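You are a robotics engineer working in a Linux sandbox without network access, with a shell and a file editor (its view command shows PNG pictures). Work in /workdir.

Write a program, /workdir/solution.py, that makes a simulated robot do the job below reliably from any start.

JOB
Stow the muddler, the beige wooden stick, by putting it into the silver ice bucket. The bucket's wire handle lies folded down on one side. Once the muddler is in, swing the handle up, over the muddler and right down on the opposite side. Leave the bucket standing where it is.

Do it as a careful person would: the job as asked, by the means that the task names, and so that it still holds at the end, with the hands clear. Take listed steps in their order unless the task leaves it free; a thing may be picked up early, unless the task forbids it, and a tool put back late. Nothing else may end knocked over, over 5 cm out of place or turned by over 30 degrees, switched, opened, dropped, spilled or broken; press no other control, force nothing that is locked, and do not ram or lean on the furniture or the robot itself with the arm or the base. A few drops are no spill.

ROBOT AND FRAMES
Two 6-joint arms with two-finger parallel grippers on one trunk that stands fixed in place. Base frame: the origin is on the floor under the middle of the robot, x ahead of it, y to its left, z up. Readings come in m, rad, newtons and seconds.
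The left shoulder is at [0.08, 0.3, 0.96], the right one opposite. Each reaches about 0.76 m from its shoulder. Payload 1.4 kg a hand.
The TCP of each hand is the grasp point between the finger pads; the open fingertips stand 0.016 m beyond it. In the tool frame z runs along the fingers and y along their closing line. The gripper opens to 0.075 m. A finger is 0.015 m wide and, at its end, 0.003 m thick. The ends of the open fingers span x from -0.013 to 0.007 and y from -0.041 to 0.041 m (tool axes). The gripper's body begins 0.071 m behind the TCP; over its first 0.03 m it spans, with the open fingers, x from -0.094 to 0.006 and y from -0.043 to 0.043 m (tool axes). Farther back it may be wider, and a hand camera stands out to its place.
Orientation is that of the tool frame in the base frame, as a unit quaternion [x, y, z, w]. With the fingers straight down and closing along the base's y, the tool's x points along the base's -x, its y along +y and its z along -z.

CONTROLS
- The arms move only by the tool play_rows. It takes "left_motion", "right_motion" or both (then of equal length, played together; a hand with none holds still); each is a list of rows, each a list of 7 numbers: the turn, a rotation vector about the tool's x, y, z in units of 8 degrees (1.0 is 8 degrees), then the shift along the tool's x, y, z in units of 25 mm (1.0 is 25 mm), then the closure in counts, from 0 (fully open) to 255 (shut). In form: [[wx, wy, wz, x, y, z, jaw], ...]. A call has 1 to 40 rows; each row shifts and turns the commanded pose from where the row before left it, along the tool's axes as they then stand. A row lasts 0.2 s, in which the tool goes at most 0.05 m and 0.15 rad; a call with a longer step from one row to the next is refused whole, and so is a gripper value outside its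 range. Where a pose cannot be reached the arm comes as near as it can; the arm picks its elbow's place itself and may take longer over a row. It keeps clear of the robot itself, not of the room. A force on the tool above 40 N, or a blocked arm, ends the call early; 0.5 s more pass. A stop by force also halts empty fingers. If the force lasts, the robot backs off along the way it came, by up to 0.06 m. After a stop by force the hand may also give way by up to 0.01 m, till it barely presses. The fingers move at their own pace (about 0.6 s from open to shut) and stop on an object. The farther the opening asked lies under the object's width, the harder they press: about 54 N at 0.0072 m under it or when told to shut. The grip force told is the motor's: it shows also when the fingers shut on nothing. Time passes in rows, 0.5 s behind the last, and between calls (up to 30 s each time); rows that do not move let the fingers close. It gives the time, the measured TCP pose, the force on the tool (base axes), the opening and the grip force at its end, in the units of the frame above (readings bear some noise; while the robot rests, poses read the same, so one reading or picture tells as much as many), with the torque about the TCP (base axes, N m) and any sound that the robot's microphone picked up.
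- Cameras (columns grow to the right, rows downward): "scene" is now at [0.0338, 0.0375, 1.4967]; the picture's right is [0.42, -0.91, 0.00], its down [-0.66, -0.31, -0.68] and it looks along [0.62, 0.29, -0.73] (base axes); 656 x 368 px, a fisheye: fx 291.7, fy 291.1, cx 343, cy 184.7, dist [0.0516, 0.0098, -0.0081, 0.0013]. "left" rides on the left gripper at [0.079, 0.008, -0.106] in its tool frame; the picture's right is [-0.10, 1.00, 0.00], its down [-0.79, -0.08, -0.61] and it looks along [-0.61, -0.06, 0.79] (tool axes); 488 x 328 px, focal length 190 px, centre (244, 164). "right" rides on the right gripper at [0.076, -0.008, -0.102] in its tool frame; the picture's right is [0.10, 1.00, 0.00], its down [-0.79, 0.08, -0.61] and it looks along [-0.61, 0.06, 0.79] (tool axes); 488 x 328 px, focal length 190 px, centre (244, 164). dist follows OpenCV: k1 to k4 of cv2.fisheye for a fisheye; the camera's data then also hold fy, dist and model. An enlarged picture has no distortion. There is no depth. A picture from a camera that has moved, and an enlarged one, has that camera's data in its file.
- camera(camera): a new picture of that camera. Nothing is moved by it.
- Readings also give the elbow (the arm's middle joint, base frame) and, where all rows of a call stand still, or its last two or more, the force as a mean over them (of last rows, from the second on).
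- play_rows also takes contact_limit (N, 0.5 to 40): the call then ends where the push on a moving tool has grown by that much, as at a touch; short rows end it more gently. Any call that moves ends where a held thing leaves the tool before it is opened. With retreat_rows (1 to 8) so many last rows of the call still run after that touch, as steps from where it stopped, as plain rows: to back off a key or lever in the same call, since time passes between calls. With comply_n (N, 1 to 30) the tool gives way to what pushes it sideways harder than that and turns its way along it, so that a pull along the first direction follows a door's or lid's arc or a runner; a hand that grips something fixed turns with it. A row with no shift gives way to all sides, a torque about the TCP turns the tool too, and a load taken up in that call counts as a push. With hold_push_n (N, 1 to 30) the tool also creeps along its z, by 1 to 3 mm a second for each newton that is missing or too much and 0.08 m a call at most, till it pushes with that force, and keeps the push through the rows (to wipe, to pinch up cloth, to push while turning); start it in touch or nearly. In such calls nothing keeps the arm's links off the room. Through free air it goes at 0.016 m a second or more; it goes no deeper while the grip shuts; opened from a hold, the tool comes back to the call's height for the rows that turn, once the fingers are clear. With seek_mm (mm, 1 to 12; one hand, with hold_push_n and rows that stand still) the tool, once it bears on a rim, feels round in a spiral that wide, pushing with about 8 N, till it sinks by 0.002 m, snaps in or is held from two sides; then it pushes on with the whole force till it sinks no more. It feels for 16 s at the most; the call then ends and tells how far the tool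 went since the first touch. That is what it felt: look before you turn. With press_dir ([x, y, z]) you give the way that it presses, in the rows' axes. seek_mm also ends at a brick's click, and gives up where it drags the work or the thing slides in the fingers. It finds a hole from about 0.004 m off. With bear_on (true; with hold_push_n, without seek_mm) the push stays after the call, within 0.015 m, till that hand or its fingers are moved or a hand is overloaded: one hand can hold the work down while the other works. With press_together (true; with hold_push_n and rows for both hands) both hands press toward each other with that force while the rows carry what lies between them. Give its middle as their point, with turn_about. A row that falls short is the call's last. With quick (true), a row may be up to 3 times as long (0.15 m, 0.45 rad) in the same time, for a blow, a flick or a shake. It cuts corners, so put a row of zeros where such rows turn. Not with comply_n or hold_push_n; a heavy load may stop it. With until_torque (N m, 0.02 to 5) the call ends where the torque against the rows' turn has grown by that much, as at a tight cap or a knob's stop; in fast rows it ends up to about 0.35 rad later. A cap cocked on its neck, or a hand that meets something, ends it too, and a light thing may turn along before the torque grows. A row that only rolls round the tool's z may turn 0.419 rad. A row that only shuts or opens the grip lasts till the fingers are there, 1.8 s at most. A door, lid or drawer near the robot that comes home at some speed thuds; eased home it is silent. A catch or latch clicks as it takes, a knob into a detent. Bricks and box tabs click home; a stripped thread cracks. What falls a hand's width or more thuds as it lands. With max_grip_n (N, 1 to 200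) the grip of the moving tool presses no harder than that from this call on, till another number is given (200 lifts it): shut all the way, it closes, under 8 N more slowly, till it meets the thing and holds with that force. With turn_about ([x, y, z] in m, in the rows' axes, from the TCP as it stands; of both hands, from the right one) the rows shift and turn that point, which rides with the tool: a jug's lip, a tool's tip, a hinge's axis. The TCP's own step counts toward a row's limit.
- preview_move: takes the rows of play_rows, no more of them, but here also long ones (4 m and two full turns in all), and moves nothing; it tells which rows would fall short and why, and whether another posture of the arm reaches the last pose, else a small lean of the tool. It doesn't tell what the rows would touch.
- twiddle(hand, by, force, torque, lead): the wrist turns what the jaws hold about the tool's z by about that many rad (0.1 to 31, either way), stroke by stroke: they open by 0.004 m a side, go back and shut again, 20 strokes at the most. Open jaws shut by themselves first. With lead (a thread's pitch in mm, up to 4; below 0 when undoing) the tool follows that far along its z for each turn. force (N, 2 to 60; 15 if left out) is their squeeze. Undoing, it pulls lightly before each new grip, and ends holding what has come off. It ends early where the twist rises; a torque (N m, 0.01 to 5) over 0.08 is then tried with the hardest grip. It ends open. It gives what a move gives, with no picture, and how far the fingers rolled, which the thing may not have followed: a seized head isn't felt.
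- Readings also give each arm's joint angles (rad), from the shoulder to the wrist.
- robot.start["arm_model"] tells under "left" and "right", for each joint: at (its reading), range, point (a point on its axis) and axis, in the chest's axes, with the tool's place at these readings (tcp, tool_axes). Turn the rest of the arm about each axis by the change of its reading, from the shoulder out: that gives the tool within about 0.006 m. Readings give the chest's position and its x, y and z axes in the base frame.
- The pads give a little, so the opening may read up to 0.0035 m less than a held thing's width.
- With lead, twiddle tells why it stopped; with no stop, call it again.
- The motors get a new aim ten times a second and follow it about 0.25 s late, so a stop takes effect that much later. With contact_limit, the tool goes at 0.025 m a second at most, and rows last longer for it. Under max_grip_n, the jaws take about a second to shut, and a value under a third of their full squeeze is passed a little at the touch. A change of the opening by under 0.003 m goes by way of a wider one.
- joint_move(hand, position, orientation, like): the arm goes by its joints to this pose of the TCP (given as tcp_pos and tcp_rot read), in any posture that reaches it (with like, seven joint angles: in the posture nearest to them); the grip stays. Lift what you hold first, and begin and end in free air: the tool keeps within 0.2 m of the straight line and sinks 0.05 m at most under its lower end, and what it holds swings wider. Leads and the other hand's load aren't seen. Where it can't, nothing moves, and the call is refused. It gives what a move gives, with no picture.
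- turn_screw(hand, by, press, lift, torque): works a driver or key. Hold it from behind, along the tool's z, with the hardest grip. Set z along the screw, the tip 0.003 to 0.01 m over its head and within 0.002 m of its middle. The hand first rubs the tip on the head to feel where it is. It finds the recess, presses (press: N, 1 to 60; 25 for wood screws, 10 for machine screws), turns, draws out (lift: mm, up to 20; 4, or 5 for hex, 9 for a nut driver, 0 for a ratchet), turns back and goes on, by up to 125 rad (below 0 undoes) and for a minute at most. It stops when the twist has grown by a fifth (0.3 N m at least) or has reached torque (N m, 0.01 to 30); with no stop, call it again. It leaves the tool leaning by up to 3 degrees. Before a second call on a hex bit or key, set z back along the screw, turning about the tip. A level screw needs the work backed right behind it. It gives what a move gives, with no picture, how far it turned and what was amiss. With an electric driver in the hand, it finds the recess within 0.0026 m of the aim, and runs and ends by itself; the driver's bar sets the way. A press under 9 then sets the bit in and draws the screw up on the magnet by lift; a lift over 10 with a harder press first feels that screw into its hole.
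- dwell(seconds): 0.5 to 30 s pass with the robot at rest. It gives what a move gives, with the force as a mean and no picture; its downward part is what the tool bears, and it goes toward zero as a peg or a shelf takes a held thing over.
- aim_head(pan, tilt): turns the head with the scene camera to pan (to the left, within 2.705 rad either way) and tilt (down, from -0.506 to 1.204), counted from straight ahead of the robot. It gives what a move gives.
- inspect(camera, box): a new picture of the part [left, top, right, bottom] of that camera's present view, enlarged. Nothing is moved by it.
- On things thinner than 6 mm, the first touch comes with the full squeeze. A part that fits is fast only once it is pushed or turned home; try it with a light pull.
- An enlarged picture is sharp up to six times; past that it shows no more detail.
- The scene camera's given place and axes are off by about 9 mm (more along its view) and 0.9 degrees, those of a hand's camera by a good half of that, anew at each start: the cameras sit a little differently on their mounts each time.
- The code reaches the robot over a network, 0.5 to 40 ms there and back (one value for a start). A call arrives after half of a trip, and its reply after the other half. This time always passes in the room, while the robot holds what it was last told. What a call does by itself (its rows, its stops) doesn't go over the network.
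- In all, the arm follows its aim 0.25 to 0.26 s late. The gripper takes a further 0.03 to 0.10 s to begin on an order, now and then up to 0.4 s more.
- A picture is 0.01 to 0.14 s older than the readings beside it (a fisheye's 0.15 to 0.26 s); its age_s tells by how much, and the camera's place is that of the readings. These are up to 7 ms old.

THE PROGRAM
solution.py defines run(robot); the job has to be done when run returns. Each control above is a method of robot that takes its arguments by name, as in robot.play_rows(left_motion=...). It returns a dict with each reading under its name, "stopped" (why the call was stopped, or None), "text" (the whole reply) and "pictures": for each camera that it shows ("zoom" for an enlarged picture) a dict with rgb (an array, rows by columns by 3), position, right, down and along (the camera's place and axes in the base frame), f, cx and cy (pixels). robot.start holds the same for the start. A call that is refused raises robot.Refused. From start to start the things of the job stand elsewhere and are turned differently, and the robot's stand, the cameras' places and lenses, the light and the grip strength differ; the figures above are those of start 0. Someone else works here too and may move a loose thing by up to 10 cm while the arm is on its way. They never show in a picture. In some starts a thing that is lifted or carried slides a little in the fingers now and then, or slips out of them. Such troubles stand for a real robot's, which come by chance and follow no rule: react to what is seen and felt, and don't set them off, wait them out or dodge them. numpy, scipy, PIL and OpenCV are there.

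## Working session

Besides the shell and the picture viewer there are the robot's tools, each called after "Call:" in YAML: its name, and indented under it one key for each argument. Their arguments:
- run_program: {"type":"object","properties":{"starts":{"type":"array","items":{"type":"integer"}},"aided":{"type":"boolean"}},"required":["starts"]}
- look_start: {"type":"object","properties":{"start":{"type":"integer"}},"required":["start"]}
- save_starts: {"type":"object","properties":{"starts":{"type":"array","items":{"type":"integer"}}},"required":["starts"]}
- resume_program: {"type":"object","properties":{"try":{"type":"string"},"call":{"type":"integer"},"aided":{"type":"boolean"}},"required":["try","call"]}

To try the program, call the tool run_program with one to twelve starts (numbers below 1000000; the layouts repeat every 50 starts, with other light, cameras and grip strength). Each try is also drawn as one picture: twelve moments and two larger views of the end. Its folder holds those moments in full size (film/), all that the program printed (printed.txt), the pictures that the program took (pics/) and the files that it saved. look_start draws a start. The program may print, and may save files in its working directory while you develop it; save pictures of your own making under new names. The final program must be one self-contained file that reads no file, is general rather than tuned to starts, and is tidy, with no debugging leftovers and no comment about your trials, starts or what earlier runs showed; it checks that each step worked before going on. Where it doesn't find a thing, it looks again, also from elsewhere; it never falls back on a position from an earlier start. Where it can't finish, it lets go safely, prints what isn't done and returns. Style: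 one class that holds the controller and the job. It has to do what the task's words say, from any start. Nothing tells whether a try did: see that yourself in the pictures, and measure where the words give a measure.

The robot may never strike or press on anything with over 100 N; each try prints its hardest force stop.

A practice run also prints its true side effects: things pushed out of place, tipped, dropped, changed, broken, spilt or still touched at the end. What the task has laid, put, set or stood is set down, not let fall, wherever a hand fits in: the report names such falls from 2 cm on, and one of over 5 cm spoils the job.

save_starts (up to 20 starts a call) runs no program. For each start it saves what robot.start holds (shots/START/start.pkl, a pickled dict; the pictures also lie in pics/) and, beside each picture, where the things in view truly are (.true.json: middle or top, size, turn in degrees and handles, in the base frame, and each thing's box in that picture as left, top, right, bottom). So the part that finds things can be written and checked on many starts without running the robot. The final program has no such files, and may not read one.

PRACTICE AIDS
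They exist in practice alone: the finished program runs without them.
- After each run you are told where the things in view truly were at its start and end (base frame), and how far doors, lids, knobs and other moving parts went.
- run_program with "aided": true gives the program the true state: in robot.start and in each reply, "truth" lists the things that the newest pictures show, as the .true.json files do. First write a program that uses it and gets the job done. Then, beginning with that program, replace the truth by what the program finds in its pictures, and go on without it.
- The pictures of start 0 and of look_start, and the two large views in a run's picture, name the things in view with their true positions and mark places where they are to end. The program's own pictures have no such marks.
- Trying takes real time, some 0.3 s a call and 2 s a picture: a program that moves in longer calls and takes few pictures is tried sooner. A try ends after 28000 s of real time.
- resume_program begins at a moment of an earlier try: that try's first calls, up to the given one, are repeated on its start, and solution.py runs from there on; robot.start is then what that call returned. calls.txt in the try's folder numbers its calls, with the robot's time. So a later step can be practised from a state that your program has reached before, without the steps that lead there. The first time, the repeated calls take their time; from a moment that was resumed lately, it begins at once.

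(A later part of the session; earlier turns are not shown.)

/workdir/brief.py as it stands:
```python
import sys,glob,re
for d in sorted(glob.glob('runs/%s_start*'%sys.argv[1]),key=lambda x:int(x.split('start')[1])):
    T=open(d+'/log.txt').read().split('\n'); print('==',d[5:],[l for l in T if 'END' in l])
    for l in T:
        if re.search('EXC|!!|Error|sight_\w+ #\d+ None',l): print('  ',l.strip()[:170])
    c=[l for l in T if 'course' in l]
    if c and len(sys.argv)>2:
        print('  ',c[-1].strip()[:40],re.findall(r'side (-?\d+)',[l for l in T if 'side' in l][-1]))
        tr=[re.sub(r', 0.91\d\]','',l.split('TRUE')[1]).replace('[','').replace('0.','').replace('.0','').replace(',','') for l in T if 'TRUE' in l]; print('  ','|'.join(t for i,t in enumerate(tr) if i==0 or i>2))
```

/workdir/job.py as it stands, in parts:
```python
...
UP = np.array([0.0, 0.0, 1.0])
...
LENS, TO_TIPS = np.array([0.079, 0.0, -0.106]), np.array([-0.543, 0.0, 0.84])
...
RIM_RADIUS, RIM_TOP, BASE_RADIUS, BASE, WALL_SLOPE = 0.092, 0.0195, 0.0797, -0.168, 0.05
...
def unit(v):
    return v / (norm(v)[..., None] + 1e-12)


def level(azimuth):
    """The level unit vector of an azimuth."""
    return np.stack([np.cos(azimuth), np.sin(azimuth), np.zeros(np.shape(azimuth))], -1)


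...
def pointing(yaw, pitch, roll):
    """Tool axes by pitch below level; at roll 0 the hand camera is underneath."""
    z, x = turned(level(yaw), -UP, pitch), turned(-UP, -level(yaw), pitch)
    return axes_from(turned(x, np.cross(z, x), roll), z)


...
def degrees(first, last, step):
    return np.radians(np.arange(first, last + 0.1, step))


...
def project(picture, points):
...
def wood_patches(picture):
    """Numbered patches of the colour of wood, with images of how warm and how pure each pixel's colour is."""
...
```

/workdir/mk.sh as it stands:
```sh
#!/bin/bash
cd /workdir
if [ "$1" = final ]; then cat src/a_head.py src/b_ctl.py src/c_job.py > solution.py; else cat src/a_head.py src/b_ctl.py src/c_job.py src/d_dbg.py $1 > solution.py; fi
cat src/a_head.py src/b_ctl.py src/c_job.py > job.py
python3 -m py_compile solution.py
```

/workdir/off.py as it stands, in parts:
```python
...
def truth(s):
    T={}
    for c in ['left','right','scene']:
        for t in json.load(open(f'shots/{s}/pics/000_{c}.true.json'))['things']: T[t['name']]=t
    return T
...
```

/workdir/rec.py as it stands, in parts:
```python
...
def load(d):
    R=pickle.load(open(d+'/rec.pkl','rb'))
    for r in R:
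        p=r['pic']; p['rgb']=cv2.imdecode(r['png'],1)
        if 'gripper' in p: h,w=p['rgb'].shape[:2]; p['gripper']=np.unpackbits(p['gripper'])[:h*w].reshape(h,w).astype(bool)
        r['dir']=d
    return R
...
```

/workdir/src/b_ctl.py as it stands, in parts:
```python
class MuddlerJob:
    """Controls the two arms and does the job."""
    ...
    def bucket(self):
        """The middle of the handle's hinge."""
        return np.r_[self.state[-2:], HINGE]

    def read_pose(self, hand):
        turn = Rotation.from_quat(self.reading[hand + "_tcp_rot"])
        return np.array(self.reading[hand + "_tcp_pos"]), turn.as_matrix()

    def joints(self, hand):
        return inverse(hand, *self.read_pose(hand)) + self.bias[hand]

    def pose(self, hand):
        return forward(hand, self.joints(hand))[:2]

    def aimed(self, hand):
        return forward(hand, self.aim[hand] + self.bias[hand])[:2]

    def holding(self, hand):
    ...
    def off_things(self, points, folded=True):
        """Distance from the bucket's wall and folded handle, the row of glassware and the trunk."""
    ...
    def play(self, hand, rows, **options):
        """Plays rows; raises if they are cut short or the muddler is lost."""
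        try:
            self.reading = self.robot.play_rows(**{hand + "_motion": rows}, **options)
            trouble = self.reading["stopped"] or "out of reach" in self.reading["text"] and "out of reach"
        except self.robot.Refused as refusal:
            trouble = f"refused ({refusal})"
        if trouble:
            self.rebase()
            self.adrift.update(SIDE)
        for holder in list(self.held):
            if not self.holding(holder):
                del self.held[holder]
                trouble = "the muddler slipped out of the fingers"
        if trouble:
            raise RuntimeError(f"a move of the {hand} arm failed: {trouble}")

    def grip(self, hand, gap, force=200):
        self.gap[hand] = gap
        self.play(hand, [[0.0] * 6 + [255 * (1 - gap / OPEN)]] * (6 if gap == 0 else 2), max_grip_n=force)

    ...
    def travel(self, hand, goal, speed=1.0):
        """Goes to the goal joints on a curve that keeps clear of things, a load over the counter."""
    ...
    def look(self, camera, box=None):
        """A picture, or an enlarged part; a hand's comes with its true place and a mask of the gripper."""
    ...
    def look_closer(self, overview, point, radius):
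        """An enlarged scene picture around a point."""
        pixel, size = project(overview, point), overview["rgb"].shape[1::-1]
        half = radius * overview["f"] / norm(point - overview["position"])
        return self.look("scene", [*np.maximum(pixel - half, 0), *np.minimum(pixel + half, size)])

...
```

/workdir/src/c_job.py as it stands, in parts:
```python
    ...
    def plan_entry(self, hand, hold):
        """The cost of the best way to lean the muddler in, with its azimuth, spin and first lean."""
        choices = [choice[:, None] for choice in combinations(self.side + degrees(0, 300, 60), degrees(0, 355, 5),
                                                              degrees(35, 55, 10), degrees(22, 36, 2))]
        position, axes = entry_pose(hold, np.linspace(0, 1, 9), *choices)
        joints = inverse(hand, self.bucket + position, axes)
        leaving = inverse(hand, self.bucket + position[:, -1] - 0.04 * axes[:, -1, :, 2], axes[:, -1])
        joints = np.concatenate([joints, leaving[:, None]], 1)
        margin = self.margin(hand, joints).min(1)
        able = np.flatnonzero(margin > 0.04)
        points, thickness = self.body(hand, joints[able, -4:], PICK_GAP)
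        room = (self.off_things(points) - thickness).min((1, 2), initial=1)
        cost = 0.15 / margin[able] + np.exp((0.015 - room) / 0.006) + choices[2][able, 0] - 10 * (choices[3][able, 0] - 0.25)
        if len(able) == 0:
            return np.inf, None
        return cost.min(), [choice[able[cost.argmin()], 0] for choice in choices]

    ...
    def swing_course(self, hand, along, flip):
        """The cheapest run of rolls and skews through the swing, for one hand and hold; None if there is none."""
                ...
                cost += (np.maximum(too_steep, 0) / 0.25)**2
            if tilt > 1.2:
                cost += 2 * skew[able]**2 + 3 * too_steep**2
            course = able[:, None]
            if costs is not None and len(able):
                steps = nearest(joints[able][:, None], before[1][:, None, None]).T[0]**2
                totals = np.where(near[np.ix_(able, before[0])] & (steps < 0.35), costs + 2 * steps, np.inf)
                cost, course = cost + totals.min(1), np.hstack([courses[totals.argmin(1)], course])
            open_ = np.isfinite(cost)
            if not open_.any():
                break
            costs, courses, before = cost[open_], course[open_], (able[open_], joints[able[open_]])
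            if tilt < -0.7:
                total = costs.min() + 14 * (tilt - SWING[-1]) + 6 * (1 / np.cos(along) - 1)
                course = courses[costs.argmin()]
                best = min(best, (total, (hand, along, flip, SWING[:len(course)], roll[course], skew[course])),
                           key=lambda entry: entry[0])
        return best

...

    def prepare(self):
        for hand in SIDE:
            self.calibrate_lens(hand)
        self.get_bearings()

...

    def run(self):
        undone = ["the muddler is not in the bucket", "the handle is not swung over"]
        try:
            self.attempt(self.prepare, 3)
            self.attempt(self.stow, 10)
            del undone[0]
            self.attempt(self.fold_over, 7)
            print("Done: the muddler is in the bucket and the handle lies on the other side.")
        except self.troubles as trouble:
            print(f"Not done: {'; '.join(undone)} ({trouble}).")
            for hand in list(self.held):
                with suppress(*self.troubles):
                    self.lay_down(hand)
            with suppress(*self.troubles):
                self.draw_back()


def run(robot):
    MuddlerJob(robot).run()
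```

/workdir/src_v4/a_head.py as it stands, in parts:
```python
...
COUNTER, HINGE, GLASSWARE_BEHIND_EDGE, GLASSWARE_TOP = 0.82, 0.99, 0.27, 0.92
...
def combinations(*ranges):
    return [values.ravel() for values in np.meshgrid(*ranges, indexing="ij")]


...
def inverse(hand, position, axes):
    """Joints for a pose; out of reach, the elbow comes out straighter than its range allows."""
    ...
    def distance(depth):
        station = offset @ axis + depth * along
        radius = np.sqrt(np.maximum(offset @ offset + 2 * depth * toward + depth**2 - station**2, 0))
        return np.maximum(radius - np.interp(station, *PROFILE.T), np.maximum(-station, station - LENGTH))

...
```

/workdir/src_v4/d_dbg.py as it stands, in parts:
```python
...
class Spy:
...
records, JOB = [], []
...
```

Call:
run_program:
  starts: [0]
  aided: true

```text
start 0: the program ran to its end; ended at 111 s after 22 calls; force stops 0; side effects: none; picture: runs/036_start0/film.png
truly, at the start (base frame, m): muddler middle [0.555, -0.191, 0.834], turned 97.0 degrees; ice bucket middle [0.579, 0.13, 0.915], turned -50.0 degrees; ice bucket handle middle [0.53, 0.09, 0.987], turned to 93.0 degrees (shut 93.0, open -93.0); jigger middle [0.78, -0.285, 0.864], turned -90.0 degrees; top tool unit drawer middle [0.73, -0.172, 0.692], slid to 0.0 (shut 0.0, open 0.475); garnish dish middle [0.795, 0.28, 0.835], turned -88.0 degrees; tumbler middle [0.795, -0.4, 0.866], turned -90.0 degrees; shot glass middle [0.785, 0.48, 0.85], turned -90.0 degrees; bar spoon middle [0.755, -0.014, 0.824], turned -88.0 degrees
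truly, at the end (base frame, m): muddler middle [0.555, -0.191, 0.834], turned 97.0 degrees; ice bucket middle [0.579, 0.13, 0.915], turned -50.0 degrees; ice bucket handle middle [0.53, 0.09, 0.987], turned to 93.0 degrees (shut 93.0, open -93.0); shot glass middle [0.785, 0.48, 0.85], turned -90.0 degrees; tumbler middle [0.795, -0.4, 0.866], turned -90.0 degrees; shot glass middle [0.785, 0.56, 0.85], turned -90.0 degrees; jigger middle [0.78, -0.285, 0.864], turned -90.0 degrees; tumbler middle [0.807, -0.52, 0.866], turned -90.0 degrees; garnish dish middle [0.795, 0.28, 0.835], turned -88.0 degrees; cocktail cherry middle [0.811, 0.282, 0.833], turned 10.0 degrees; tumbler middle [0.795, -0.64, 0.866], turned -90.0 degrees
truly, parts that move: ice bucket handle turns from 93 (shut) to -93 (open) degrees: 93 at the start, 93 to 93 on the way, 93 at the end; top tool unit drawer slides from 0 (shut) to 475 (open) mm: 0 at the start, 0 to 0 on the way, 0 at the end
parked [-1. -1.  2.] [ 0.1  0.1 -0.2] 2.8 None 0.075
corrupt [  1.   0. -20.] [-2.1 -2.  -0.1] 7.3 None 0.0301
anchored [-1. -1.  2.] [ 0.8 -0.3  0.7] 16.5 None 0.0301
t: 16.5
left_tcp_pos: [0.4974, 0.1727, 1.0936]
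left_tcp_rot: [-0.66, 0.666, -0.312, 0.153]
left_force: [-4.0, 0.1, -2.4]
left_torque: [0.02, -0.1, -0.01]
left_finger_gap: 0.0301
left_gripper_force: 0.
next [-0.  1. -1.] [ 0.1 -0.2 -0.3] 23.1 None 0.0301
anchored [-0. -1. -2.] [-0.1  0.1  0.2] 33.4 None 0.0301
next [-2.  1. -6.] [-0.8 -0.1  0.8] 43.9 None 0.0301
next [3. 0. 2.] [-0.2 -1.  -0.1] 54.0 None 0.0301
parked [1. 0. 2.] [-0.1  0.3  0.1] 56.9 None 0.075
corrupt [  0.   1. -23.] [-2.1 -2.  -0.1] 60.1 None 0.0304
anchored [-2. -0.  5.] [-1.   0.3 -0. ] 69.1 None 0.0304
t: 69.1
left_tcp_pos: [0.4426, 0.4305, 1.002]
left_tcp_rot: [-0.001, 0.983, 0.001, 0.182]
left_force: [3.3, 0.6, 0.9]
left_torque: [-0.01, 0.04, 0.05]
left_finger_gap: 0.0301
left_gripper_force: 0.0
l
next [ 0. -1. -1.] [-0.1  0.   0.1] 83.4 None 0.0304
anchored [-0.  0. -1.] [-0.   0.4 -0.2] 93.5 None 0.0304
next [2. 0. 0.] [-0.5  0.1 -0.6] 102.1 None 0.0304
next [-5.  1. -2.] [-0.4  0.8  0.4] 110.6 None 0.0304
```

```bash
cd /workdir && ./mk.sh && cat > t.py <<'E'
from rec import *
import re
neg=[];pos=[]
for d in sorted(glob.glob('runs/03[1-4]_start*')):
    R=load(d); T=open(d+'/log.txt').read()
    m=re.findall(r'> look_inside \(\w+\) call (\d+)',T); e=re.findall(r'< look_inside #(\d+)',T)
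    first=int(re.findall(r'> stow \(\) call (\d+)',T)[0])
    seen=set(); a=[];b=[]
    for r in R:
        p=r['pic']
        if r['kind']!='bucket' or 'gripper' not in p or r['n'] in seen: continue
        seen.add(r['n'])
        c=r['args'][0]+r['out'][0][:3]
        opening=np.zeros(p['gripper'].shape,np.uint8)
        rim=project(p,c+RIM_TOP*UP+0.082*level(degrees(0,350,10)))
        cv2.fillConvexPoly(opening,cv2.convexHull(np.round(rim).astype(np.int32)),1)
        n=int(np.sum((wood_patches(p)[0]>0)&(opening>0)&~p['gripper']))
        if r['n']<first: a.append(n)
        elif m and int(m[-1])<r['n']<=int(e[-1]): b.append(n)
    print(d[5:],max(a),b,end=' | ')
E
python3 -W ignore t.py
```

```text
031_start13 0 [1240] | 031_start15 0 [3663] | 031_start16 0 [1647] | 031_start17 0 [2721] | 031_start18 0 [904] | 031_start19 0 [5060] | 031_start29 0 [3037] | 031_start31 0 [3800] | 032_start13 0 [2011] | 032_start20 0 [2575] | 032_start22 0 [1472] | 032_start23 0 [1734] | 032_start24 0 [3287] | 032_start26 0 [] | 032_start29 0 [2550] | 032_start31 0 [3860] | 033_start22 0 [2497] | 033_start26 0 [1043] | 033_start27 0 [2509] | 033_start28 0 [1642] | 033_start30 0 [3083] | 033_start32 0 [2219] | 033_start33 0 [5642] | 033_start34 0 [2827] | 034_start35 0 [4365] | 034_start36 0 [3006] | 034_start37 0 [4458] | 034_start38 0 [3343] | 034_start39 0 [2197] | 034_start50 0 [2729] | 034_start74 0 [2514] | 034_start78 0 [2640] | 
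```

```bash
cd /workdir && for f in src/a_head.py src/b_ctl.py src/c_job.py; do awk -v f=$f 'length>120{print f":"NR": "$0}' $f; done; python3 - <<'E'
import ast,re
src=open('job.py').read(); t=ast.parse(src)
names=set()
for n in ast.walk(t):
    if isinstance(n,ast.FunctionDef): names.add(n.name)
    if isinstance(n,ast.Name) and isinstance(n.ctx,ast.Store): names.add(n.id)
    if isinstance(n,ast.Attribute) and isinstance(n.ctx,ast.Store): names.add(n.attr)
print([n for n in names if len(re.findall(r'\b%s\b'%n,src))<2])
E
python3 -m pyflakes job.py 2>&1 | head
```

```text
src/b_ctl.py:339:         *turns, distance = combinations(degrees(-90, 90, 10), degrees(10, 80, 10), degrees(-180, 170, 10), [0.2, 0.25, 0.3])
src/c_job.py:107:             room = np.minimum(room, (np.minimum(self.off_things(points), points[..., 2] - COUNTER) - thickness).min((1, 2)))
src/c_job.py:160:         cost = 0.15 / margin[able] + np.exp((0.015 - room) / 0.006) + choices[2][able, 0] - 10 * (choices[3][able, 0] - 0.25)
src/c_job.py:256:                 margin = np.minimum(margin, self.margin(hand, inverse(hand, self.bucket + position - 0.03 * axes[..., 2], axes)))
src/c_job.py:291:         plans = [self.swing_course(hand, along, flip) for hand in SIDE for along in degrees(-60, 60, 15) for flip in (1, -1)]
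['__init__']
python3.13: No module named pyflakes
```

```bash
cd /workdir && cat > t.py <<'E'
from off import *
rows=[]
for s in range(40):
    T=truth(s); b=T['ice bucket']; m=T['muddler']
    rows.append((round((b['yaw']-90)%360),s,b['centre'][:2],m['centre'][:2],m['yaw']))
for r in sorted(rows): print(*r)
E
python3 -W ignore t.py
```

```text
78 2 [0.495, 0.022] [0.56, -0.212] -131.0
85 15 [0.607, 0.146] [0.668, -0.171] -125.0
103 24 [0.568, 0.146] [0.622, -0.088] -113.0
105 14 [0.615, 0.03] [0.676, -0.216] 117.0
114 7 [0.579, -0.057] [0.634, -0.367] -145.0
123 26 [0.635, 0.019] [0.679, -0.241] -176.0
126 30 [0.622, 0.208] [0.632, -0.047] 171.0
149 33 [0.574, 0.167] [0.548, -0.145] -97.0
152 19 [0.579, 0.211] [0.551, -0.026] 124.0
154 32 [0.599, 0.17] [0.648, -0.114] -55.0
160 13 [0.615, 0.057] [0.693, -0.204] 116.0
161 23 [0.616, 0.048] [0.608, -0.225] 65.0
170 12 [0.613, 0.081] [0.602, -0.274] 1.0
174 11 [0.588, 0.141] [0.689, -0.199] 2.0
174 37 [0.574, 0.076] [0.535, -0.288] 104.0
176 18 [0.606, 0.082] [0.623, -0.181] 137.0
180 4 [0.57, 0.088] [0.553, -0.268] -47.0
180 39 [0.555, 0.083] [0.668, -0.23] -117.0
181 38 [0.596, 0.124] [0.598, -0.166] -61.0
182 28 [0.607, 0.062] [0.553, -0.093] -10.0
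182 36 [0.598, 0.142] [0.582, -0.158] -152.0
183 1 [0.605, 0.106] [0.594, -0.121] -5.0
183 5 [0.572, 0.001] [0.569, -0.284] -140.0
184 22 [0.606, -0.015] [0.609, -0.303] -150.0
185 20 [0.602, 0.144] [0.695, -0.165] -65.0
190 8 [0.606, 0.161] [0.581, -0.199] -68.0
191 17 [0.617, 0.126] [0.625, -0.199] 128.0
192 34 [0.64, 0.205] [0.674, -0.011] -21.0
198 16 [0.591, 0.211] [0.565, -0.074] -157.0
198 35 [0.626, 0.175] [0.688, -0.207] -116.0
210 27 [0.622, 0.015] [0.605, -0.303] 82.0
220 0 [0.579, 0.13] [0.555, -0.191] 97.0
225 9 [0.584, 0.076] [0.559, -0.264] -110.0
226 10 [0.581, 0.099] [0.589, -0.2] 7.0
229 6 [0.578, 0.186] [0.561, -0.221] 124.0
239 3 [0.585, 0.082] [0.612, -0.294] 143.0
256 21 [0.563, 0.196] [0.661, -0.119] 118.0
256 25 [0.639, 0.148] [0.669, -0.195] 91.0
281 29 [0.593, 0.101] [0.663, -0.137] 83.0
332 31 [0.652, 0.087] [0.732, -0.173] -108.0
```

```bash
cd /workdir && python3 - <<'E'
def sub(p,pairs):
    s=open(p).read()
    for a,b in pairs:
        assert s.count(a)==1,(p,a)
        s=s.replace(a,b)
    open(p,'w').write(s)
sub('src/b_ctl.py',[
('''        *turns, distance = combinations(degrees(-90, 90, 10), degrees(10, 80, 10), degrees(-180, 170, 10), [0.2, 0.25, 0.3])
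''','''        *turns, distance = combinations(degrees(-90, 90, 10), degrees(10, 80, 10), degrees(-180, 170, 10),
                                        [0.2, 0.25, 0.3])
'''),
('''            trouble = self.reading["stopped"] or "out of reach" in self.reading["text"] and "out of reach"
''','''            trouble = "out of reach" if "out of reach" in self.reading["text"] else self.reading["stopped"]
'''),
('''    def grip(self, hand, gap, force=200):
''','''    def grip(self, hand, gap, force=200):
        """Sets the opening; at 0 the fingers shut and squeeze with up to that force."""
'''),
('''    def pose(self, hand):
''','''    def pose(self, hand):
        """The TCP and tool axes as they truly are, by the learnt joint errors."""
'''),
('''    def aimed(self, hand):
''','''    def aimed(self, hand):
        """The true pose that the last move was meant to reach."""
'''),
])
sub('src/c_job.py',[
('''            room = np.minimum(room, (np.minimum(self.off_things(points), points[..., 2] - COUNTER) - thickness).min((1, 2)))
''','''            distance = np.minimum(self.off_things(points), points[..., 2] - COUNTER) - thickness
            room = np.minimum(room, distance.min((1, 2)))
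'''),
('''        cost = 0.15 / margin[able] + np.exp((0.015 - room) / 0.006) + choices[2][able, 0] - 10 * (choices[3][able, 0] - 0.25)
        if len(able) == 0:
            return np.inf, None
        return cost.min()''','''        first_lean, last_lean = (choice[able, 0] for choice in choices[2:])
        cost = 0.15 / margin[able] + np.exp((0.015 - room) / 0.006) + first_lean - 10 * (last_lean - 0.25)
        return cost.min()'''),
('''        able = np.flatnonzero(margin > 0.04)
''','''        able = np.flatnonzero(margin > 0.04)
        if len(able) == 0:
            return np.inf, None
'''),
("thickness).min((1, 2), initial=1)","thickness).min((1, 2))"),
("with its azimuth, spin and first lean.","with its azimuth, spin, first and last lean."),
('''                margin = np.minimum(margin, self.margin(hand, inverse(hand, self.bucket + position - 0.03 * axes[..., 2], axes)))
''','''                backed_off = inverse(hand, self.bucket + position - 0.03 * axes[..., 2], axes)
                margin = np.minimum(margin, self.margin(hand, backed_off))
'''),
('''        plans = [self.swing_course(hand, along, flip) for hand in SIDE for along in degrees(-60, 60, 15) for flip in (1, -1)]
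''','''        plans = [self.swing_course(hand, along, flip)
                 for hand in SIDE for along in degrees(-60, 60, 15) for flip in (1, -1)]
'''),
("            open_ = np.isfinite(cost)\n            if not open_.any():","            viable = np.isfinite(cost)\n            if not viable.any():"),
("cost[open_], course[open_], (able[open_], joints[able[open_]])","cost[viable], course[viable], (able[viable], joints[able[viable]])"),
('''    def prepare(self):
''','''    def prepare(self):
        """Calibrates cameras and arms on the fingertips and the bucket."""
'''),
('''    def run(self):
        undone''','''    def run(self):
        """Does the whole job, or lets go safely and says what is left."""
        undone'''),
])
E
./mk.sh; for f in src/a_head.py src/b_ctl.py src/c_job.py; do awk -v f=$f 'length>120{print f":"NR": "$0}' $f; done; python3 -W ignore off.py 0 26 2>&1 | cut -c1-250
```

```text
0 [0.579 0.13 ] pick 0.4 -1 -0.02 [-75.  -5.] slant 15 -0.1 [340.   0.  35.  22.] (array([ 0.561, -0.303,  0.922]), np.True_) swing 2.1 ('left', -15, 1, -68) [0.5 2.3 6.2 1.4]
26 [0.635 0.019] pick 0.5 1 -0.02 [-50.   0.] slant 35 3.3 [ 3.  0. 45. 22.] (array([0.645, 0.007, 1.093]), np.True_) swing 2.3 ('left', 15, -1, -68) [ 0.   1.7 10.6  1. ]
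```

Call:
run_program:
  starts: [51,52,53,54,55,56,57,58]
  aided: true

```text
start 51: the program ran to its end; ended at 259 s after 104 calls; force stops 0; side effects: none; picture: runs/037_start51/film.png
truly, at the start (base frame, m): muddler middle [0.594, -0.121, 0.834], turned -5.0 degrees; ice bucket middle [0.605, 0.106, 0.915], turned -87.0 degrees; ice bucket handle middle [0.541, 0.104, 0.987], turned to 93.0 degrees (shut 93.0, open -93.0); jigger middle [0.78, -0.285, 0.864], turned -90.0 degrees; garnish dish middle [0.795, 0.28, 0.835], turned -88.0 degrees; top tool unit drawer middle [0.73, -0.172, 0.692], slid to 0.0 (shut 0.0, open 0.475); tumbler middle [0.795, -0.4, 0.866], turned -90.0 degrees; bar spoon middle [0.755, -0.072, 0.824], turned -88.0 degrees; shot glass middle [0.785, 0.48, 0.85], turned -90.0 degrees
truly, at the end (base frame, m): muddler middle [0.604, 0.105, 0.902], turned -179.0 degrees; ice bucket middle [0.606, 0.106, 0.915], turned -88.0 degrees; ice bucket handle middle [0.67, 0.11, 0.987], turned to -93.0 degrees (shut 93.0, open -93.0); shot glass middle [0.785, 0.48, 0.85], turned -90.0 degrees; cocktail cherry middle [0.779, 0.316, 0.833], turned -40.0 degrees; ice cube middle [0.641, 0.131, 0.836], turned 38.0 degrees; ice cube middle [0.607, 0.106, 0.836], turned -81.0 degrees; ice cube middle [0.57, 0.083, 0.836], turned -141.0 degrees; shot glass middle [0.785, 0.56, 0.85], turned -90.0 degrees; tumbler middle [0.795, -0.4, 0.866], turned -90.0 degrees; cocktail cherry middle [0.811, 0.35, 0.833], turned -90.0 degrees; garnish dish middle [0.795, 0.28, 0.835], turned -88.0 degrees; jigger middle [0.78, -0.285, 0.864], turned -90.0 degrees; tumbler middle [0.807, -0.52, 0.866], turned -90.0 degrees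; cocktail cherry middle [0.811, 0.282, 0.833], turned 10.0 degrees; ice cube middle [0.644, 0.084, 0.836], turned -21.0 degrees
truly, parts that move: ice bucket handle turns from 93 (shut) to -93 (open) degrees: 93 at the start, -93 to 93 on the way, -93 at the end; top tool unit drawer slides from 0 (shut) to 475 (open) mm: 0 at the start, 0 to 0 on the way, 0 at the end; second tool unit drawer slides from 0 (shut) to 475 (open) mm: 0 at the start, 0 to 0 on the way, 0 at the end
Done: the muddler is in the bucket and the handle lies on the other side.

start 52: the program ran to its end; ended at 289 s after 114 calls; force stops 0; side effects: none; picture: runs/037_start52/film.png
truly, at the start (base frame, m): muddler middle [0.56, -0.212, 0.834], turned -131.0 degrees; ice bucket middle [0.495, 0.022, 0.915], turned 168.0 degrees; ice bucket handle middle [0.509, 0.084, 0.987], turned to 93.0 degrees (shut 93.0, open -93.0); jigger middle [0.68, -0.285, 0.864], turned -90.0 degrees; garnish dish middle [0.695, 0.28, 0.835], turned -88.0 degrees; tumbler middle [0.695, -0.4, 0.866], turned -90.0 degrees; top tool unit drawer middle [0.63, -0.172, 0.692], slid to 0.0 (shut 0.0, open 0.475); shot glass middle [0.685, 0.48, 0.85], turned -90.0 degrees; bar spoon middle [0.687, -0.04, 0.824], turned -88.0 degrees; tumbler middle [0.707, -0.52, 0.866], turned -90.0 degrees; shot glass middle [0.685, 0.56, 0.85], turned -90.0 degrees; second tool unit drawer middle [0.63, -0.172, 0.557], slid to 0.0 (shut 0.0, open 0.475)
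truly, at the end (base frame, m): muddler middle [0.488, 0.012, 0.904], turned -31.0 degrees; ice bucket middle [0.494, 0.011, 0.915], turned 172.0 degrees; ice bucket handle middle [0.486, -0.052, 0.987], turned to -93.0 degrees (shut 93.0, open -93.0); tumbler middle [0.695, -0.4, 0.866], turned -90.0 degrees; shot glass middle [0.685, 0.48, 0.85], turned -90.0 degrees; jigger middle [0.68, -0.285, 0.864], turned -90.0 degrees; tumbler middle [0.707, -0.52, 0.866], turned -90.0 degrees; shot glass middle [0.685, 0.56, 0.85], turned -90.0 degrees; cocktail cherry middle [0.679, 0.248, 0.833], turned 60.0 degrees; garnish dish middle [0.695, 0.28, 0.835], turned -88.0 degrees; tumbler middle [0.695, -0.64, 0.866], turned -90.0 degrees; cocktail cherry middle [0.711, 0.214, 0.833], turned 110.0 degrees; top tool unit drawer middle [0.63, -0.172, 0.692], slid to 0.0 (shut 0.0, open 0.475)
truly, parts that move: ice bucket handle turns from 93 (shut) to -93 (open) degrees: 93 at the start, -93 to 93 on the way, -93 at the end; top tool unit drawer slides from 0 (shut) to 475 (open) mm: 0 at the start, 0 to 0 on the way, 0 at the end; second tool unit drawer slides from 0 (shut) to 475 (open) mm: 0 at the start, 0 to 0 on the way, 0 at the end
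Done: the muddler is in the bucket and the handle lies on the other side.

start 53: the program ran to its end; ended at 284 s after 106 calls; force stops 0; side effects: none; picture: runs/037_start53/film.png
truly, at the start (base frame, m): muddler middle [0.612, -0.294, 0.834], turned 143.0 degrees; ice bucket middle [0.585, 0.082, 0.915], turned -31.0 degrees; ice bucket handle middle [0.551, 0.028, 0.987], turned to 93.0 degrees (shut 93.0, open -93.0); jigger middle [0.78, -0.285, 0.864], turned -90.0 degrees; garnish dish middle [0.795, 0.28, 0.835], turned -88.0 degrees; top tool unit drawer middle [0.73, -0.172, 0.692], slid to 0.0 (shut 0.0, open 0.475); bar spoon middle [0.755, -0.086, 0.824], turned -88.0 degrees; tumbler middle [0.795, -0.4, 0.866], turned -90.0 degrees; cocktail cherry middle [0.811, 0.35, 0.833], turned -90.0 degrees; shot glass middle [0.785, 0.48, 0.85], turned -90.0 degrees
truly, at the end (base frame, m): muddler middle [0.58, 0.089, 0.904], turned -9.0 degrees; ice bucket middle [0.585, 0.084, 0.915], turned -33.0 degrees; ice bucket handle middle [0.619, 0.139, 0.987], turned to -93.0 degrees (shut 93.0, open -93.0); shot glass middle [0.785, 0.48, 0.85], turned -90.0 degrees; cocktail cherry middle [0.779, 0.316, 0.833], turned -40.0 degrees; tumbler middle [0.795, -0.4, 0.866], turned -90.0 degrees; shot glass middle [0.785, 0.56, 0.85], turned -90.0 degrees; jigger middle [0.78, -0.285, 0.864], turned -90.0 degrees; cocktail cherry middle [0.811, 0.35, 0.833], turned -90.0 degrees; cocktail cherry middle [0.779, 0.248, 0.833], turned 60.0 degrees; tumbler middle [0.807, -0.52, 0.866], turned -90.0 degrees; garnish dish middle [0.795, 0.28, 0.835], turned -88.0 degrees; cocktail cherry middle [0.811, 0.282, 0.833], turned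 10.0 degrees
truly, parts that move: ice bucket handle turns from 93 (shut) to -93 (open) degrees: 93 at the start, -93 to 93 on the way, -93 at the end; top tool unit drawer slides from 0 (shut) to 475 (open) mm: 0 at the start, 0 to 0 on the way, 0 at the end; second tool unit drawer slides from 0 (shut) to 475 (open) mm: 0 at the start, 0 to 0 on the way, 0 at the end
Done: the muddler is in the bucket and the handle lies on the other side.

start 54: the program ran to its end; ended at 332 s after 134 calls; force stops 0; side effects: none; picture: runs/037_start54/film.png
truly, at the start (base frame, m): muddler middle [0.553, -0.268, 0.834], turned -47.0 degrees; ice bucket middle [0.57, 0.088, 0.915], turned -90.0 degrees; ice bucket handle middle [0.506, 0.089, 0.987], turned to 93.0 degrees (shut 93.0, open -93.0); jigger middle [0.78, -0.235, 0.864], turned -90.0 degrees; garnish dish middle [0.795, 0.33, 0.835], turned -88.0 degrees; tumbler middle [0.795, -0.35, 0.866], turned -90.0 degrees; top tool unit drawer middle [0.73, -0.122, 0.692], slid to 0.0 (shut 0.0, open 0.475); bar spoon middle [0.755, -0.052, 0.824], turned -88.0 degrees; tumbler middle [0.807, -0.47, 0.866], turned -90.0 degrees
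truly, at the end (base frame, m): muddler middle [0.57, 0.086, 0.903], turned -177.0 degrees; ice bucket middle [0.571, 0.088, 0.915], turned -90.0 degrees; ice bucket handle middle [0.635, 0.089, 0.987], turned to -93.0 degrees (shut 93.0, open -93.0); shot glass middle [0.785, 0.53, 0.85], turned -90.0 degrees; tumbler middle [0.795, -0.35, 0.866], turned -90.0 degrees; ice cube middle [0.571, 0.088, 0.836], turned -83.0 degrees; cocktail cherry middle [0.779, 0.298, 0.833], turned 60.0 degrees; tumbler middle [0.807, -0.47, 0.866], turned -90.0 degrees; ice cube middle [0.534, 0.066, 0.836], turned -143.0 degrees; garnish dish middle [0.795, 0.33, 0.835], turned -88.0 degrees; tumbler middle [0.795, -0.59, 0.866], turned -90.0 degrees; cocktail cherry middle [0.811, 0.332, 0.833], turned 10.0 degrees; shot glass middle [0.785, 0.61, 0.85], turned -90.0 degrees; jigger middle [0.78, -0.235, 0.864], turned -90.0 degrees; ice cube middle [0.608, 0.066, 0.836], turned -22.0 degrees; ice cube middle [0.572, 0.045, 0.836], turned -83.0 degrees
truly, parts that move: ice bucket handle turns from 93 (shut) to -93 (open) degrees: 93 at the start, -93 to 93 on the way, -93 at the end; top tool unit drawer slides from 0 (shut) to 475 (open) mm: 0 at the start, 0 to 0 on the way, 0 at the end; second tool unit drawer slides from 0 (shut) to 475 (open) mm: 0 at the start, 0 to 0 on the way, 0 at the end
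Done: the muddler is in the bucket and the handle lies on the other side.

start 55: the program ran to its end; ended at 290 s after 113 calls; force stops 0; side effects: none; picture: runs/037_start55/film.png
truly, at the start (base frame, m): muddler middle [0.569, -0.284, 0.834], turned -140.0 degrees; ice bucket middle [0.572, 0.001, 0.915], turned -87.0 degrees; ice bucket handle middle [0.508, -0.001, 0.987], turned to 93.0 degrees (shut 93.0, open -93.0); garnish dish middle [0.795, 0.23, 0.835], turned -88.0 degrees; shot glass middle [0.785, 0.43, 0.85], turned -90.0 degrees; shot glass middle [0.785, 0.51, 0.85], turned -90.0 degrees
truly, at the end (base frame, m): muddler middle [0.581, 0.008, 0.904], turned -64.0 degrees; ice bucket middle [0.579, 0.001, 0.915], turned -89.0 degrees; ice bucket handle middle [0.643, 0.003, 0.987], turned to -93.0 degrees (shut 93.0, open -93.0); shot glass middle [0.785, 0.43, 0.85], turned -90.0 degrees; shot glass middle [0.785, 0.51, 0.85], turned -90.0 degrees; jigger middle [0.78, -0.335, 0.864], turned -90.0 degrees; tumbler middle [0.795, -0.45, 0.866], turned -90.0 degrees; tumbler middle [0.807, -0.57, 0.866], turned -90.0 degrees; garnish dish middle [0.795, 0.23, 0.835], turned -88.0 degrees; cocktail cherry middle [0.779, 0.198, 0.833], turned 60.0 degrees; cocktail cherry middle [0.811, 0.232, 0.833], turned 10.0 degrees
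truly, parts that move: ice bucket handle turns from 93 (shut) to -93 (open) degrees: 93 at the start, -93 to 93 on the way, -93 at the end; top tool unit drawer slides from 0 (shut) to 475 (open) mm: 0 at the start, 0 to 0 on the way, 0 at the end; second tool unit drawer slides from 0 (shut) to 475 (open) mm: 0 at the start, 0 to 0 on the way, 0 at the end
Done: the muddler is in the bucket and the handle lies on the other side.

start 56: the program ran to its end; ended at 386 s after 157 calls; force stops 0; side effects: none; picture: runs/037_start56/film.png
truly, at the start (base frame, m): muddler middle [0.561, -0.221, 0.834], turned 124.0 degrees; ice bucket middle [0.578, 0.186, 0.915], turned -41.0 degrees; ice bucket handle middle [0.535, 0.139, 0.987], turned to 93.0 degrees (shut 93.0, open -93.0); jigger middle [0.78, -0.285, 0.864], turned -90.0 degrees; garnish dish middle [0.795, 0.28, 0.835], turned -88.0 degrees; top tool unit drawer middle [0.73, -0.172, 0.692], slid to 0.0 (shut 0.0, open 0.475); tumbler middle [0.795, -0.4, 0.866], turned -90.0 degrees; shot glass middle [0.785, 0.48, 0.85], turned -90.0 degrees
truly, at the end (base frame, m): muddler middle [0.575, 0.192, 0.904], turned -12.0 degrees; ice bucket middle [0.579, 0.187, 0.915], turned -40.0 degrees; ice bucket handle middle [0.62, 0.237, 0.987], turned to -93.0 degrees (shut 93.0, open -93.0); ice cube middle [0.587, 0.23, 0.836], turned 87.0 degrees; ice cube middle [0.618, 0.206, 0.836], turned 26.0 degrees; ice cube middle [0.612, 0.159, 0.836], turned -33.0 degrees; shot glass middle [0.785, 0.48, 0.85], turned -90.0 degrees; tumbler middle [0.795, -0.4, 0.866], turned -90.0 degrees; jigger middle [0.78, -0.285, 0.864], turned -90.0 degrees; shot glass middle [0.785,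 0.56, 0.85], turned -90.0 degrees; tumbler middle [0.807, -0.52, 0.866], turned -90.0 degrees; garnish dish middle [0.795, 0.28, 0.835], turned -88.0 degrees; cocktail cherry middle [0.811, 0.282, 0.833], turned 10.0 degrees; tumbler middle [0.795, -0.64, 0.866], turned -90.0 degrees
truly, parts that move: ice bucket handle turns from 93 (shut) to -93 (open) degrees: 93 at the start, -93 to 93 on the way, -93 at the end; top tool unit drawer slides from 0 (shut) to 475 (open) mm: 0 at the start, 0 to 0 on the way, 0 at the end; second tool unit drawer slides from 0 (shut) to 475 (open) mm: 0 at the start, 0 to 0 on the way, 0 at the end; third tool unit drawer slides from 0 (shut) to 475 (open) mm: 0 at the start, 0 to 0 on the way, 0 at the end
Done: the muddler is in the bucket and the handle lies on the other side.

start 57: the program ran to its end; ended at 283 s after 106 calls; force stops 0; side effects: none; picture: runs/037_start57/film.png
truly, at the start (base frame, m): muddler middle [0.634, -0.367, 0.834], turned -145.0 degrees; ice bucket middle [0.579, -0.057, 0.915], turned -156.0 degrees; ice bucket handle middle [0.554, 0.002, 0.987], turned to 93.0 degrees (shut 93.0, open -93.0); jigger middle [0.78, -0.335, 0.864], turned -90.0 degrees; bar spoon middle [0.755, -0.142, 0.824], turned -88.0 degrees; top tool unit drawer middle [0.73, -0.222, 0.692], slid to 0.0 (shut 0.0, open 0.475); garnish dish middle [0.795, 0.23, 0.835], turned -88.0 degrees; shot glass middle [0.785, 0.43, 0.85], turned -90.0 degrees; cocktail cherry middle [0.811, 0.3, 0.833], turned -90.0 degrees; tumbler middle [0.795, -0.45, 0.866], turned -90.0 degrees; shot glass middle [0.785, 0.51, 0.85], turned -90.0 degrees
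truly, at the end (base frame, m): muddler middle [0.583, -0.071, 0.904], turned -43.0 degrees; ice bucket middle [0.588, -0.072, 0.915], turned -144.0 degrees; ice bucket handle middle [0.627, -0.123, 0.987], turned to -93.0 degrees (shut 93.0, open -93.0); jigger middle [0.78, -0.335, 0.864], turned -90.0 degrees; tumbler middle [0.795, -0.45, 0.866], turned -90.0 degrees; shot glass middle [0.785, 0.43, 0.85], turned -90.0 degrees; shot glass middle [0.785, 0.51, 0.85], turned -90.0 degrees; tumbler middle [0.807, -0.57, 0.866], turned -90.0 degrees; bar spoon middle [0.755, -0.142, 0.824], turned -88.0 degrees; garnish dish middle [0.795, 0.23, 0.835], turned -88.0 degrees
truly, parts that move: ice bucket handle turns from 93 (shut) to -93 (open) degrees: 93 at the start, -93 to 93 on the way, -93 at the end; top tool unit drawer slides from 0 (shut) to 475 (open) mm: 0 at the start, 0 to 0 on the way, 0 at the end; second tool unit drawer slides from 0 (shut) to 475 (open) mm: 0 at the start, 0 to 0 on the way, 0 at the end
Done: the muddler is in the bucket and the handle lies on the other side.

start 58: the program ran to its end; ended at 311 s after 116 calls; force stops 0; side effects: none; picture: runs/037_start58/film.png
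truly, at the start (base frame, m): muddler middle [0.581, -0.199, 0.834], turned -68.0 degrees; ice bucket middle [0.606, 0.161, 0.915], turned -80.0 degrees; ice bucket handle middle [0.543, 0.151, 0.987], turned to 93.0 degrees (shut 93.0, open -93.0); jigger middle [0.83, -0.235, 0.864], turned -90.0 degrees
truly, at the end (base frame, m): muddler middle [0.606, 0.164, 0.902], turned -172.0 degrees; ice bucket middle [0.609, 0.162, 0.915], turned -80.0 degrees; ice bucket handle middle [0.672, 0.174, 0.987], turned to -93.0 degrees (shut 93.0, open -93.0); ice cube middle [0.64, 0.191, 0.836], turned 46.0 degrees; ice cube middle [0.609, 0.162, 0.836], turned -73.0 degrees; ice cube middle [0.648, 0.145, 0.836], turned -13.0 degrees; ice cube middle [0.616, 0.12, 0.836], turned -73.0 degrees; cocktail cherry middle [0.829, 0.366, 0.833], turned -40.0 degrees; shot glass middle [0.835, 0.53, 0.85], turned -90.0 degrees; tumbler middle [0.845, -0.35, 0.866], turned -90.0 degrees; garnish dish middle [0.845, 0.33, 0.835], turned -88.0 degrees; cocktail cherry middle [0.861, 0.4, 0.833], turned -90.0 degrees; tumbler middle [0.857, -0.47, 0.866], turned -90.0 degrees
truly, parts that move: ice bucket handle turns from 93 (shut) to -93 (open) degrees: 93 at the start, -93 to 93 on the way, -93 at the end; top tool unit drawer slides from 0 (shut) to 475 (open) mm: 0 at the start, 0 to 0 on the way, 0 at the end; second tool unit drawer slides from 0 (shut) to 475 (open) mm: 0 at the start, 0 to 0 on the way, 0 at the end; third tool unit drawer slides from 0 (shut) to 475 (open) mm: 0 at the start, 0 to 0 on the way, 0 at the end
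Done: the muddler is in the bucket and the handle lies on the other side.
```

```bash
cd /workdir && python3 -W ignore brief.py 037 1 | grep -v "sight_bucket" | cut -c1-190 | head -60; grep -n "swing ()" -A45 runs/037_start57/log.txt | grep -v "course" | cut -c1-215 | head -32;  grep "course" runs/037_start57/log.txt | tail -1
```

```text
== 037_start51 [' END t 259.2 calls 104']
   course 1.5 left 0.0 1 -68.0 [  40   40   ['-176']
    605 106 -87 0 93| 605 106 -87 0 93| 605 106 -87 0 93| 605 106 -87 0 54| 606 106 -88 0 -73| 606 106 -88 0 -93
== 037_start52 [' END t 289.0 calls 114']
   - sight_lying #29 None ('true', ([0.498, -0.137, 0.832], -141.0, 90), [0.0, 0.0]) 0.1s
   EXC stow RuntimeError('the muddler could not be picked up') 974
   course 2.3 left 15.0 -1 -68.0 [  40   40 ['84']
    495 022 168 0 93| 495 022 168 0 93| 495 022 168 0 93| 495 02 168 0 51.4| 494 012 173 0 -67.4| 494 011 172 0 -93
== 037_start53 [' END t 283.7 calls 106']
   course 2.8 right -15.0 1 -68.0 [  40   4 ['-122']
    585 082 -31 0 93| 585 082 -31 0 93| 585 082 -31 0 93| 585 082 -32 0 52.1| 585 084 -33 0 -67.2| 585 084 -33 0 -93
== 037_start54 [' END t 332.0 calls 134']
   - sight_lying #32 None ('true', ([0.536, -0.349, 0.832], -52.0, 90), [0.0, 0.0]) 0.1s
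   EXC stow RuntimeError('the muddler could not be picked up') 974
   !! 48 play_rows stopped in row 13 (right hand): the held thing left the tool; the commanded pose is now the measured one []
   EXC stow RuntimeError('a move of the right arm failed: the muddler slipped out of the fingers') 637
   course 1.5 left 0.0 1 -68.0 [  40   40   ['-178']
    57 088 -90 0 93| 57 088 -90 0 93| 57 088 -90 0 93| 571 088 -90 0 52.4| 571 088 -90 0 -79| 571 088 -90 0 -93
== 037_start55 [' END t 289.3 calls 113']
   - sight_lying #32 None ('true', ([0.618, -0.344, 0.834], -123.0, 36), [0.0, 0.0]) 0.1s
   EXC stow RuntimeError('the muddler could not be picked up') 974
   course 1.7 left 0.0 1 -68.0 [  40   40   ['-178']
    572 001 -87 0 93| 572 001 -87 0 93| 572 001 -87 0 93| 577 001 -87 0 54.3| 578 001 -89 0 -69.3| 579 001 -89 0 -93
== 037_start56 [' END t 386.0 calls 157']
   - sight_lying #31 None ('true', ([0.615, -0.177, 0.833], 108.0, 90), [0.0, 0.0]) 0.1s
   EXC stow RuntimeError('the muddler could not be picked up') 974
   !! 52 play_rows stopped in row 25 (right hand): the held thing left the tool; the commanded pose is now the measured one []
   EXC stow RuntimeError('a move of the right arm failed: the muddler slipped out of the fingers') 637
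   !! 73 play_rows stopped in row 19 (right hand): the held thing left the tool; the commanded pose is now the measured one []
   EXC stow RuntimeError('a move of the right arm failed: the muddler slipped out of the fingers') 637
   course 2.2 left -15.0 1 -68.0 [  40   40 ['-131']
    578 186 -41 0 93| 578 186 -41 0 93| 578 186 -41 0 93| 578 186 -41 0 52.5| 579 187 -40 0 -67.8| 579 187 -40 0 -93
== 037_start57 [' END t 282.6 calls 106']
   course 2.1 left 0.0 -1 -68.0 [  40   40  ['118']
    579 -057 -156 0 93| 579 -057 -156 0 93| 579 -057 -156 0 93| 58 -059 -155 0 52.4| 588 -072 -144 0 -54.9| 588 -072 -144 0 -93
== 037_start58 [' END t 310.9 calls 116']
   - sight_lying #32 None ('true', ([0.67, -0.235, 0.834], -69.0, 36), [0.0, 0.0]) 0.1s
   EXC stow RuntimeError('the muddler could not be picked up') 974
   course 1.5 left 0.0 1 -68.0 [  40   40   ['-169']
    606 161 -80 0 93| 606 161 -80 0 93| 606 161 -80 0 93| 607 161 -80 0 52| 607 161 -80 0 -71.3| 609 162 -80 0 -93
108:   > swing () call 78 t 225.3
114-       TRUE [0.579, -0.057, 0.915] -156.0 0 93.0
115-     . follow right #80 [ 0.44 -0.43  1.  ] err [-4.3 -0.2 -5.5] F [-3.6, 0.3, -2.7] gap 0.0482
116-     - grip #81 None ('left', (0.06,), 0.0599, 0.0, 'F', [3.8, 2.3, 1.2]) 0.0s
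117-       TRUE [0.579, -0.057, 0.915] -156.0 0 93.0
118-     . follow left #83 [0.512 0.053 1.045] err [ 1.2  0.4 -3.2] F [-5.2, 1.5, -2.2] gap 0.0599
119-     - sight_bucket #84 arr(180,) ('B [ 0.5732 -0.0641] true ([0.579, -0.057, 0.915], 114.0, 0, 93.0) side 118 bias (array([-0.5,  0.3,  0. ,  0.3, -1.1,  6.2]), np.float64(1.1))', [0.92]) 0.2s
120-       TRUE [0.579, -0.057, 0.915] -156.0 0 93.0
121-     . follow left #86 [0.517 0.042 0.995] err [-0.1 -0.4  4.1] F [0.0, 1.4, 1.1] gap 0.0599
122-     - sight_bucket #87 arr(180,) ('B [ 0.5729 -0.0638] true ([0.579, -0.057, 0.915], 114.0, 0, 93.0) side 118 bias (array([-0.5,  0.3, -0.1,  0.4, -1. ,  6.2]), np.float64(1.2))', [0.77, 0.79]) 0.4s
123-       TRUE [0.579, -0.057, 0.915] -156.0 0 93.0
124-     . follow left #89 [0.524 0.03  0.995] err [0.8 0.5 0.4] F [-4.0, 1.9, -0.4] gap 0.0599
125-     - sight_bucket #90 arr(180,) ('B [ 0.5728 -0.0637] true ([0.579, -0.057, 0.915], 114.0, 0, 93.0) side 118 bias (array([-0.5,  0.4, -0.1,  0.4, -1. ,  6.2]), np.float64(1.3))', [0.8, 0.8]) 0.2s
126-       TRUE [0.579, -0.057, 0.915] -156.0 0 93.0
127-     . follow left #92 [0.53  0.017 0.995] err [0.2 0.2 0.8] F [-5.3, 2.5, -1.2] gap 0.0599
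128-       TRUE [0.58, -0.059, 0.915] -155.0 0 52.4
129-     . follow left #94 [0.533 0.002 1.06 ] err [ 1.4  1.6 -3.8] F [2.8, -1.5, -0.4] gap 0.0158
130-     - grip #95 None ('left', (0, 2), 0.0054, 3.7, 'F', [4.6, -1.5, 0.1]) 0.0s
131-       TRUE [0.588, -0.072, 0.915] -144.0 0 -54.9
132-     . follow left #98 [ 0.613 -0.148  1.028] err [ 5.4  1.6 21.6] F [-0.8, 1.5, 2.5] gap 0.0055
133-     - grip #99 None ('left', (0.012,), 0.0123, 0.2, 'F', [-0.5, 1.2, 0.5]) 0.0s
134-       TRUE [0.588, -0.072, 0.915] -144.0 0 -93.0
135-     . follow left #101 [ 0.594 -0.13   1.054] err [-0.1 -0.1 -8.3] F [5.5, -4.9, 0.5] gap 0.0123
136-   < swing #101   2.8s
137-   > draw_back () call 101 t 271.3
138-     . follow left #102 [0.44 0.43 1.  ] err [-2.1 -2.   2.4] F [6.5, 1.2, 2.3] gap 0.0123
139-     . follow right #103 [ 0.44 -0.43  1.  ] err [-3.4 -0.6 -4.8] F [-2.3, 1.1, -0.6] gap 0.0482
140-   < draw_back #103   1.9s
141-   - find_bucket #106 arr(180,) ('B [ 0.5728 -0.0637] true ([0.588, -0.072, 0.915], 126.0, 0, -93.0) side 118 bias ', [0.9]) 0.3s
142-   - handle_at #106 True  2.2s
143- < fold_over #106   5.8s
144- END t 282.6 calls 106
     course 2.1 left 0.0 -1 -68.0 [  40   40   30   20   10    0  -10  -30  -50  -70  -90 -100 -110 -120 -130 -140] [  0   0   0   0   0   0   0   0   0   0   0 -12 -24 -24 -24 -24]
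```

```bash
cd /workdir && sed -n '95,101p' runs/037_start57/calls.txt && cat > src/x_see.py <<'E'


def run(robot):
    job = MuddlerJob(Spy(robot)); JOB.append(job)
    b = job.robot.truth.get("ice bucket")
    job.state[-2:] = 0.588, -0.072
    job.edge = 0.49
    job.gap["right"] = 0.048
    print(job.read_pose("left"), job.reading["left_joint angles"])
    ov = job.look("scene")
    job.look_closer(ov, job.bucket + [0, 0, 0.03], 0.17)
    for yaw, eye in ((70, [0.50, -0.33, 1.04]), (25, [0.36, -0.2, 1.05])):
        best = None
        Y, P, R = combinations(degrees(-90, 120, 5), degrees(-30, 80, 5), degrees(-180, 175, 5))
        ax = pointing(Y, P, R)
        q = inverse("right", np.array(eye) - ax @ LENS, ax)
        c = (ax @ [-0.8, 0, 0.6]) @ unit(job.bucket + [0, 0, 0.03] - eye)
        ok = np.flatnonzero((job.margin("right", q) > 0.1) & (c > 0.85))
        ok = ok[job.room("right", q[ok]) > 0.02]
        if len(ok):
            job.travel("right", q[ok[c[ok].argmax()]])
            p = job.look("right"); u = project(p, job.bucket + [0, 0, 0.03])
            job.look("right", [*np.maximum(u - [110, 80], 0), *np.minimum(u + [110, 80], [488, 328])])
E
./mk.sh src/x_see.py
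```

```text
95 253.4 s play_rows
96 261.9 s play_rows
97 264.3 s play_rows
98 264.3 s camera
99 265.2 s play_rows
100 271.3 s play_rows
101 271.3 s camera
```

Call:
resume_program:
  try: "037_start57"
  call: 98
  aided: true

```text
start 57: the program ran to its end; ended at 273 s after 5 calls; force stops 0; side effects: ice bucket/bail is still touched; picture: runs/038_start57/film.png
truly, at the start (base frame, m): muddler middle [0.634, -0.367, 0.834], turned -145.0 degrees; ice bucket middle [0.579, -0.057, 0.915], turned -156.0 degrees; ice bucket handle middle [0.554, 0.002, 0.987], turned to 93.0 degrees (shut 93.0, open -93.0); jigger middle [0.78, -0.335, 0.864], turned -90.0 degrees; bar spoon middle [0.755, -0.142, 0.824], turned -88.0 degrees; top tool unit drawer middle [0.73, -0.222, 0.692], slid to 0.0 (shut 0.0, open 0.475); garnish dish middle [0.795, 0.23, 0.835], turned -88.0 degrees; shot glass middle [0.785, 0.43, 0.85], turned -90.0 degrees; cocktail cherry middle [0.811, 0.3, 0.833], turned -90.0 degrees; tumbler middle [0.795, -0.45, 0.866], turned -90.0 degrees; shot glass middle [0.785, 0.51, 0.85], turned -90.0 degrees
truly, at the end (base frame, m): ice bucket middle [0.584, -0.065, 0.915], turned -148.0 degrees; ice bucket handle middle [0.615, -0.113, 1.017], turned to -64.5 degrees (shut 93.0, open -93.0); bar spoon middle [0.755, -0.142, 0.824], turned -88.0 degrees; jigger middle [0.78, -0.335, 0.864], turned -90.0 degrees; top tool unit drawer middle [0.73, -0.222, 0.692], slid to 0.0 (shut 0.0, open 0.475); tumbler middle [0.795, -0.45, 0.866], turned -90.0 degrees; tumbler middle [0.807, -0.57, 0.866], turned -90.0 degrees
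truly, parts that move: ice bucket handle turns from 93 (shut) to -93 (open) degrees: 93 at the start, -64.5 to 93 on the way, -64.5 at the end; top tool unit drawer slides from 0 (shut) to 475 (open) mm: 0 at the start, 0 to 0 on the way, 0 at the end; second tool unit drawer slides from 0 (shut) to 475 (open) mm: 0 at the start, 0 to 0 on the way, 0 at the end
(array([ 0.6214, -0.1419,  1.0463]), array([[-0.5835, -0.2041,  0.786 ],
       [-0.8111,  0.194 , -0.5518],
       [-0.0399, -0.9595, -0.2787]])) [0.604, 0.927, 0.0, 0.899, 0.028, 1.564, 1.527]
```

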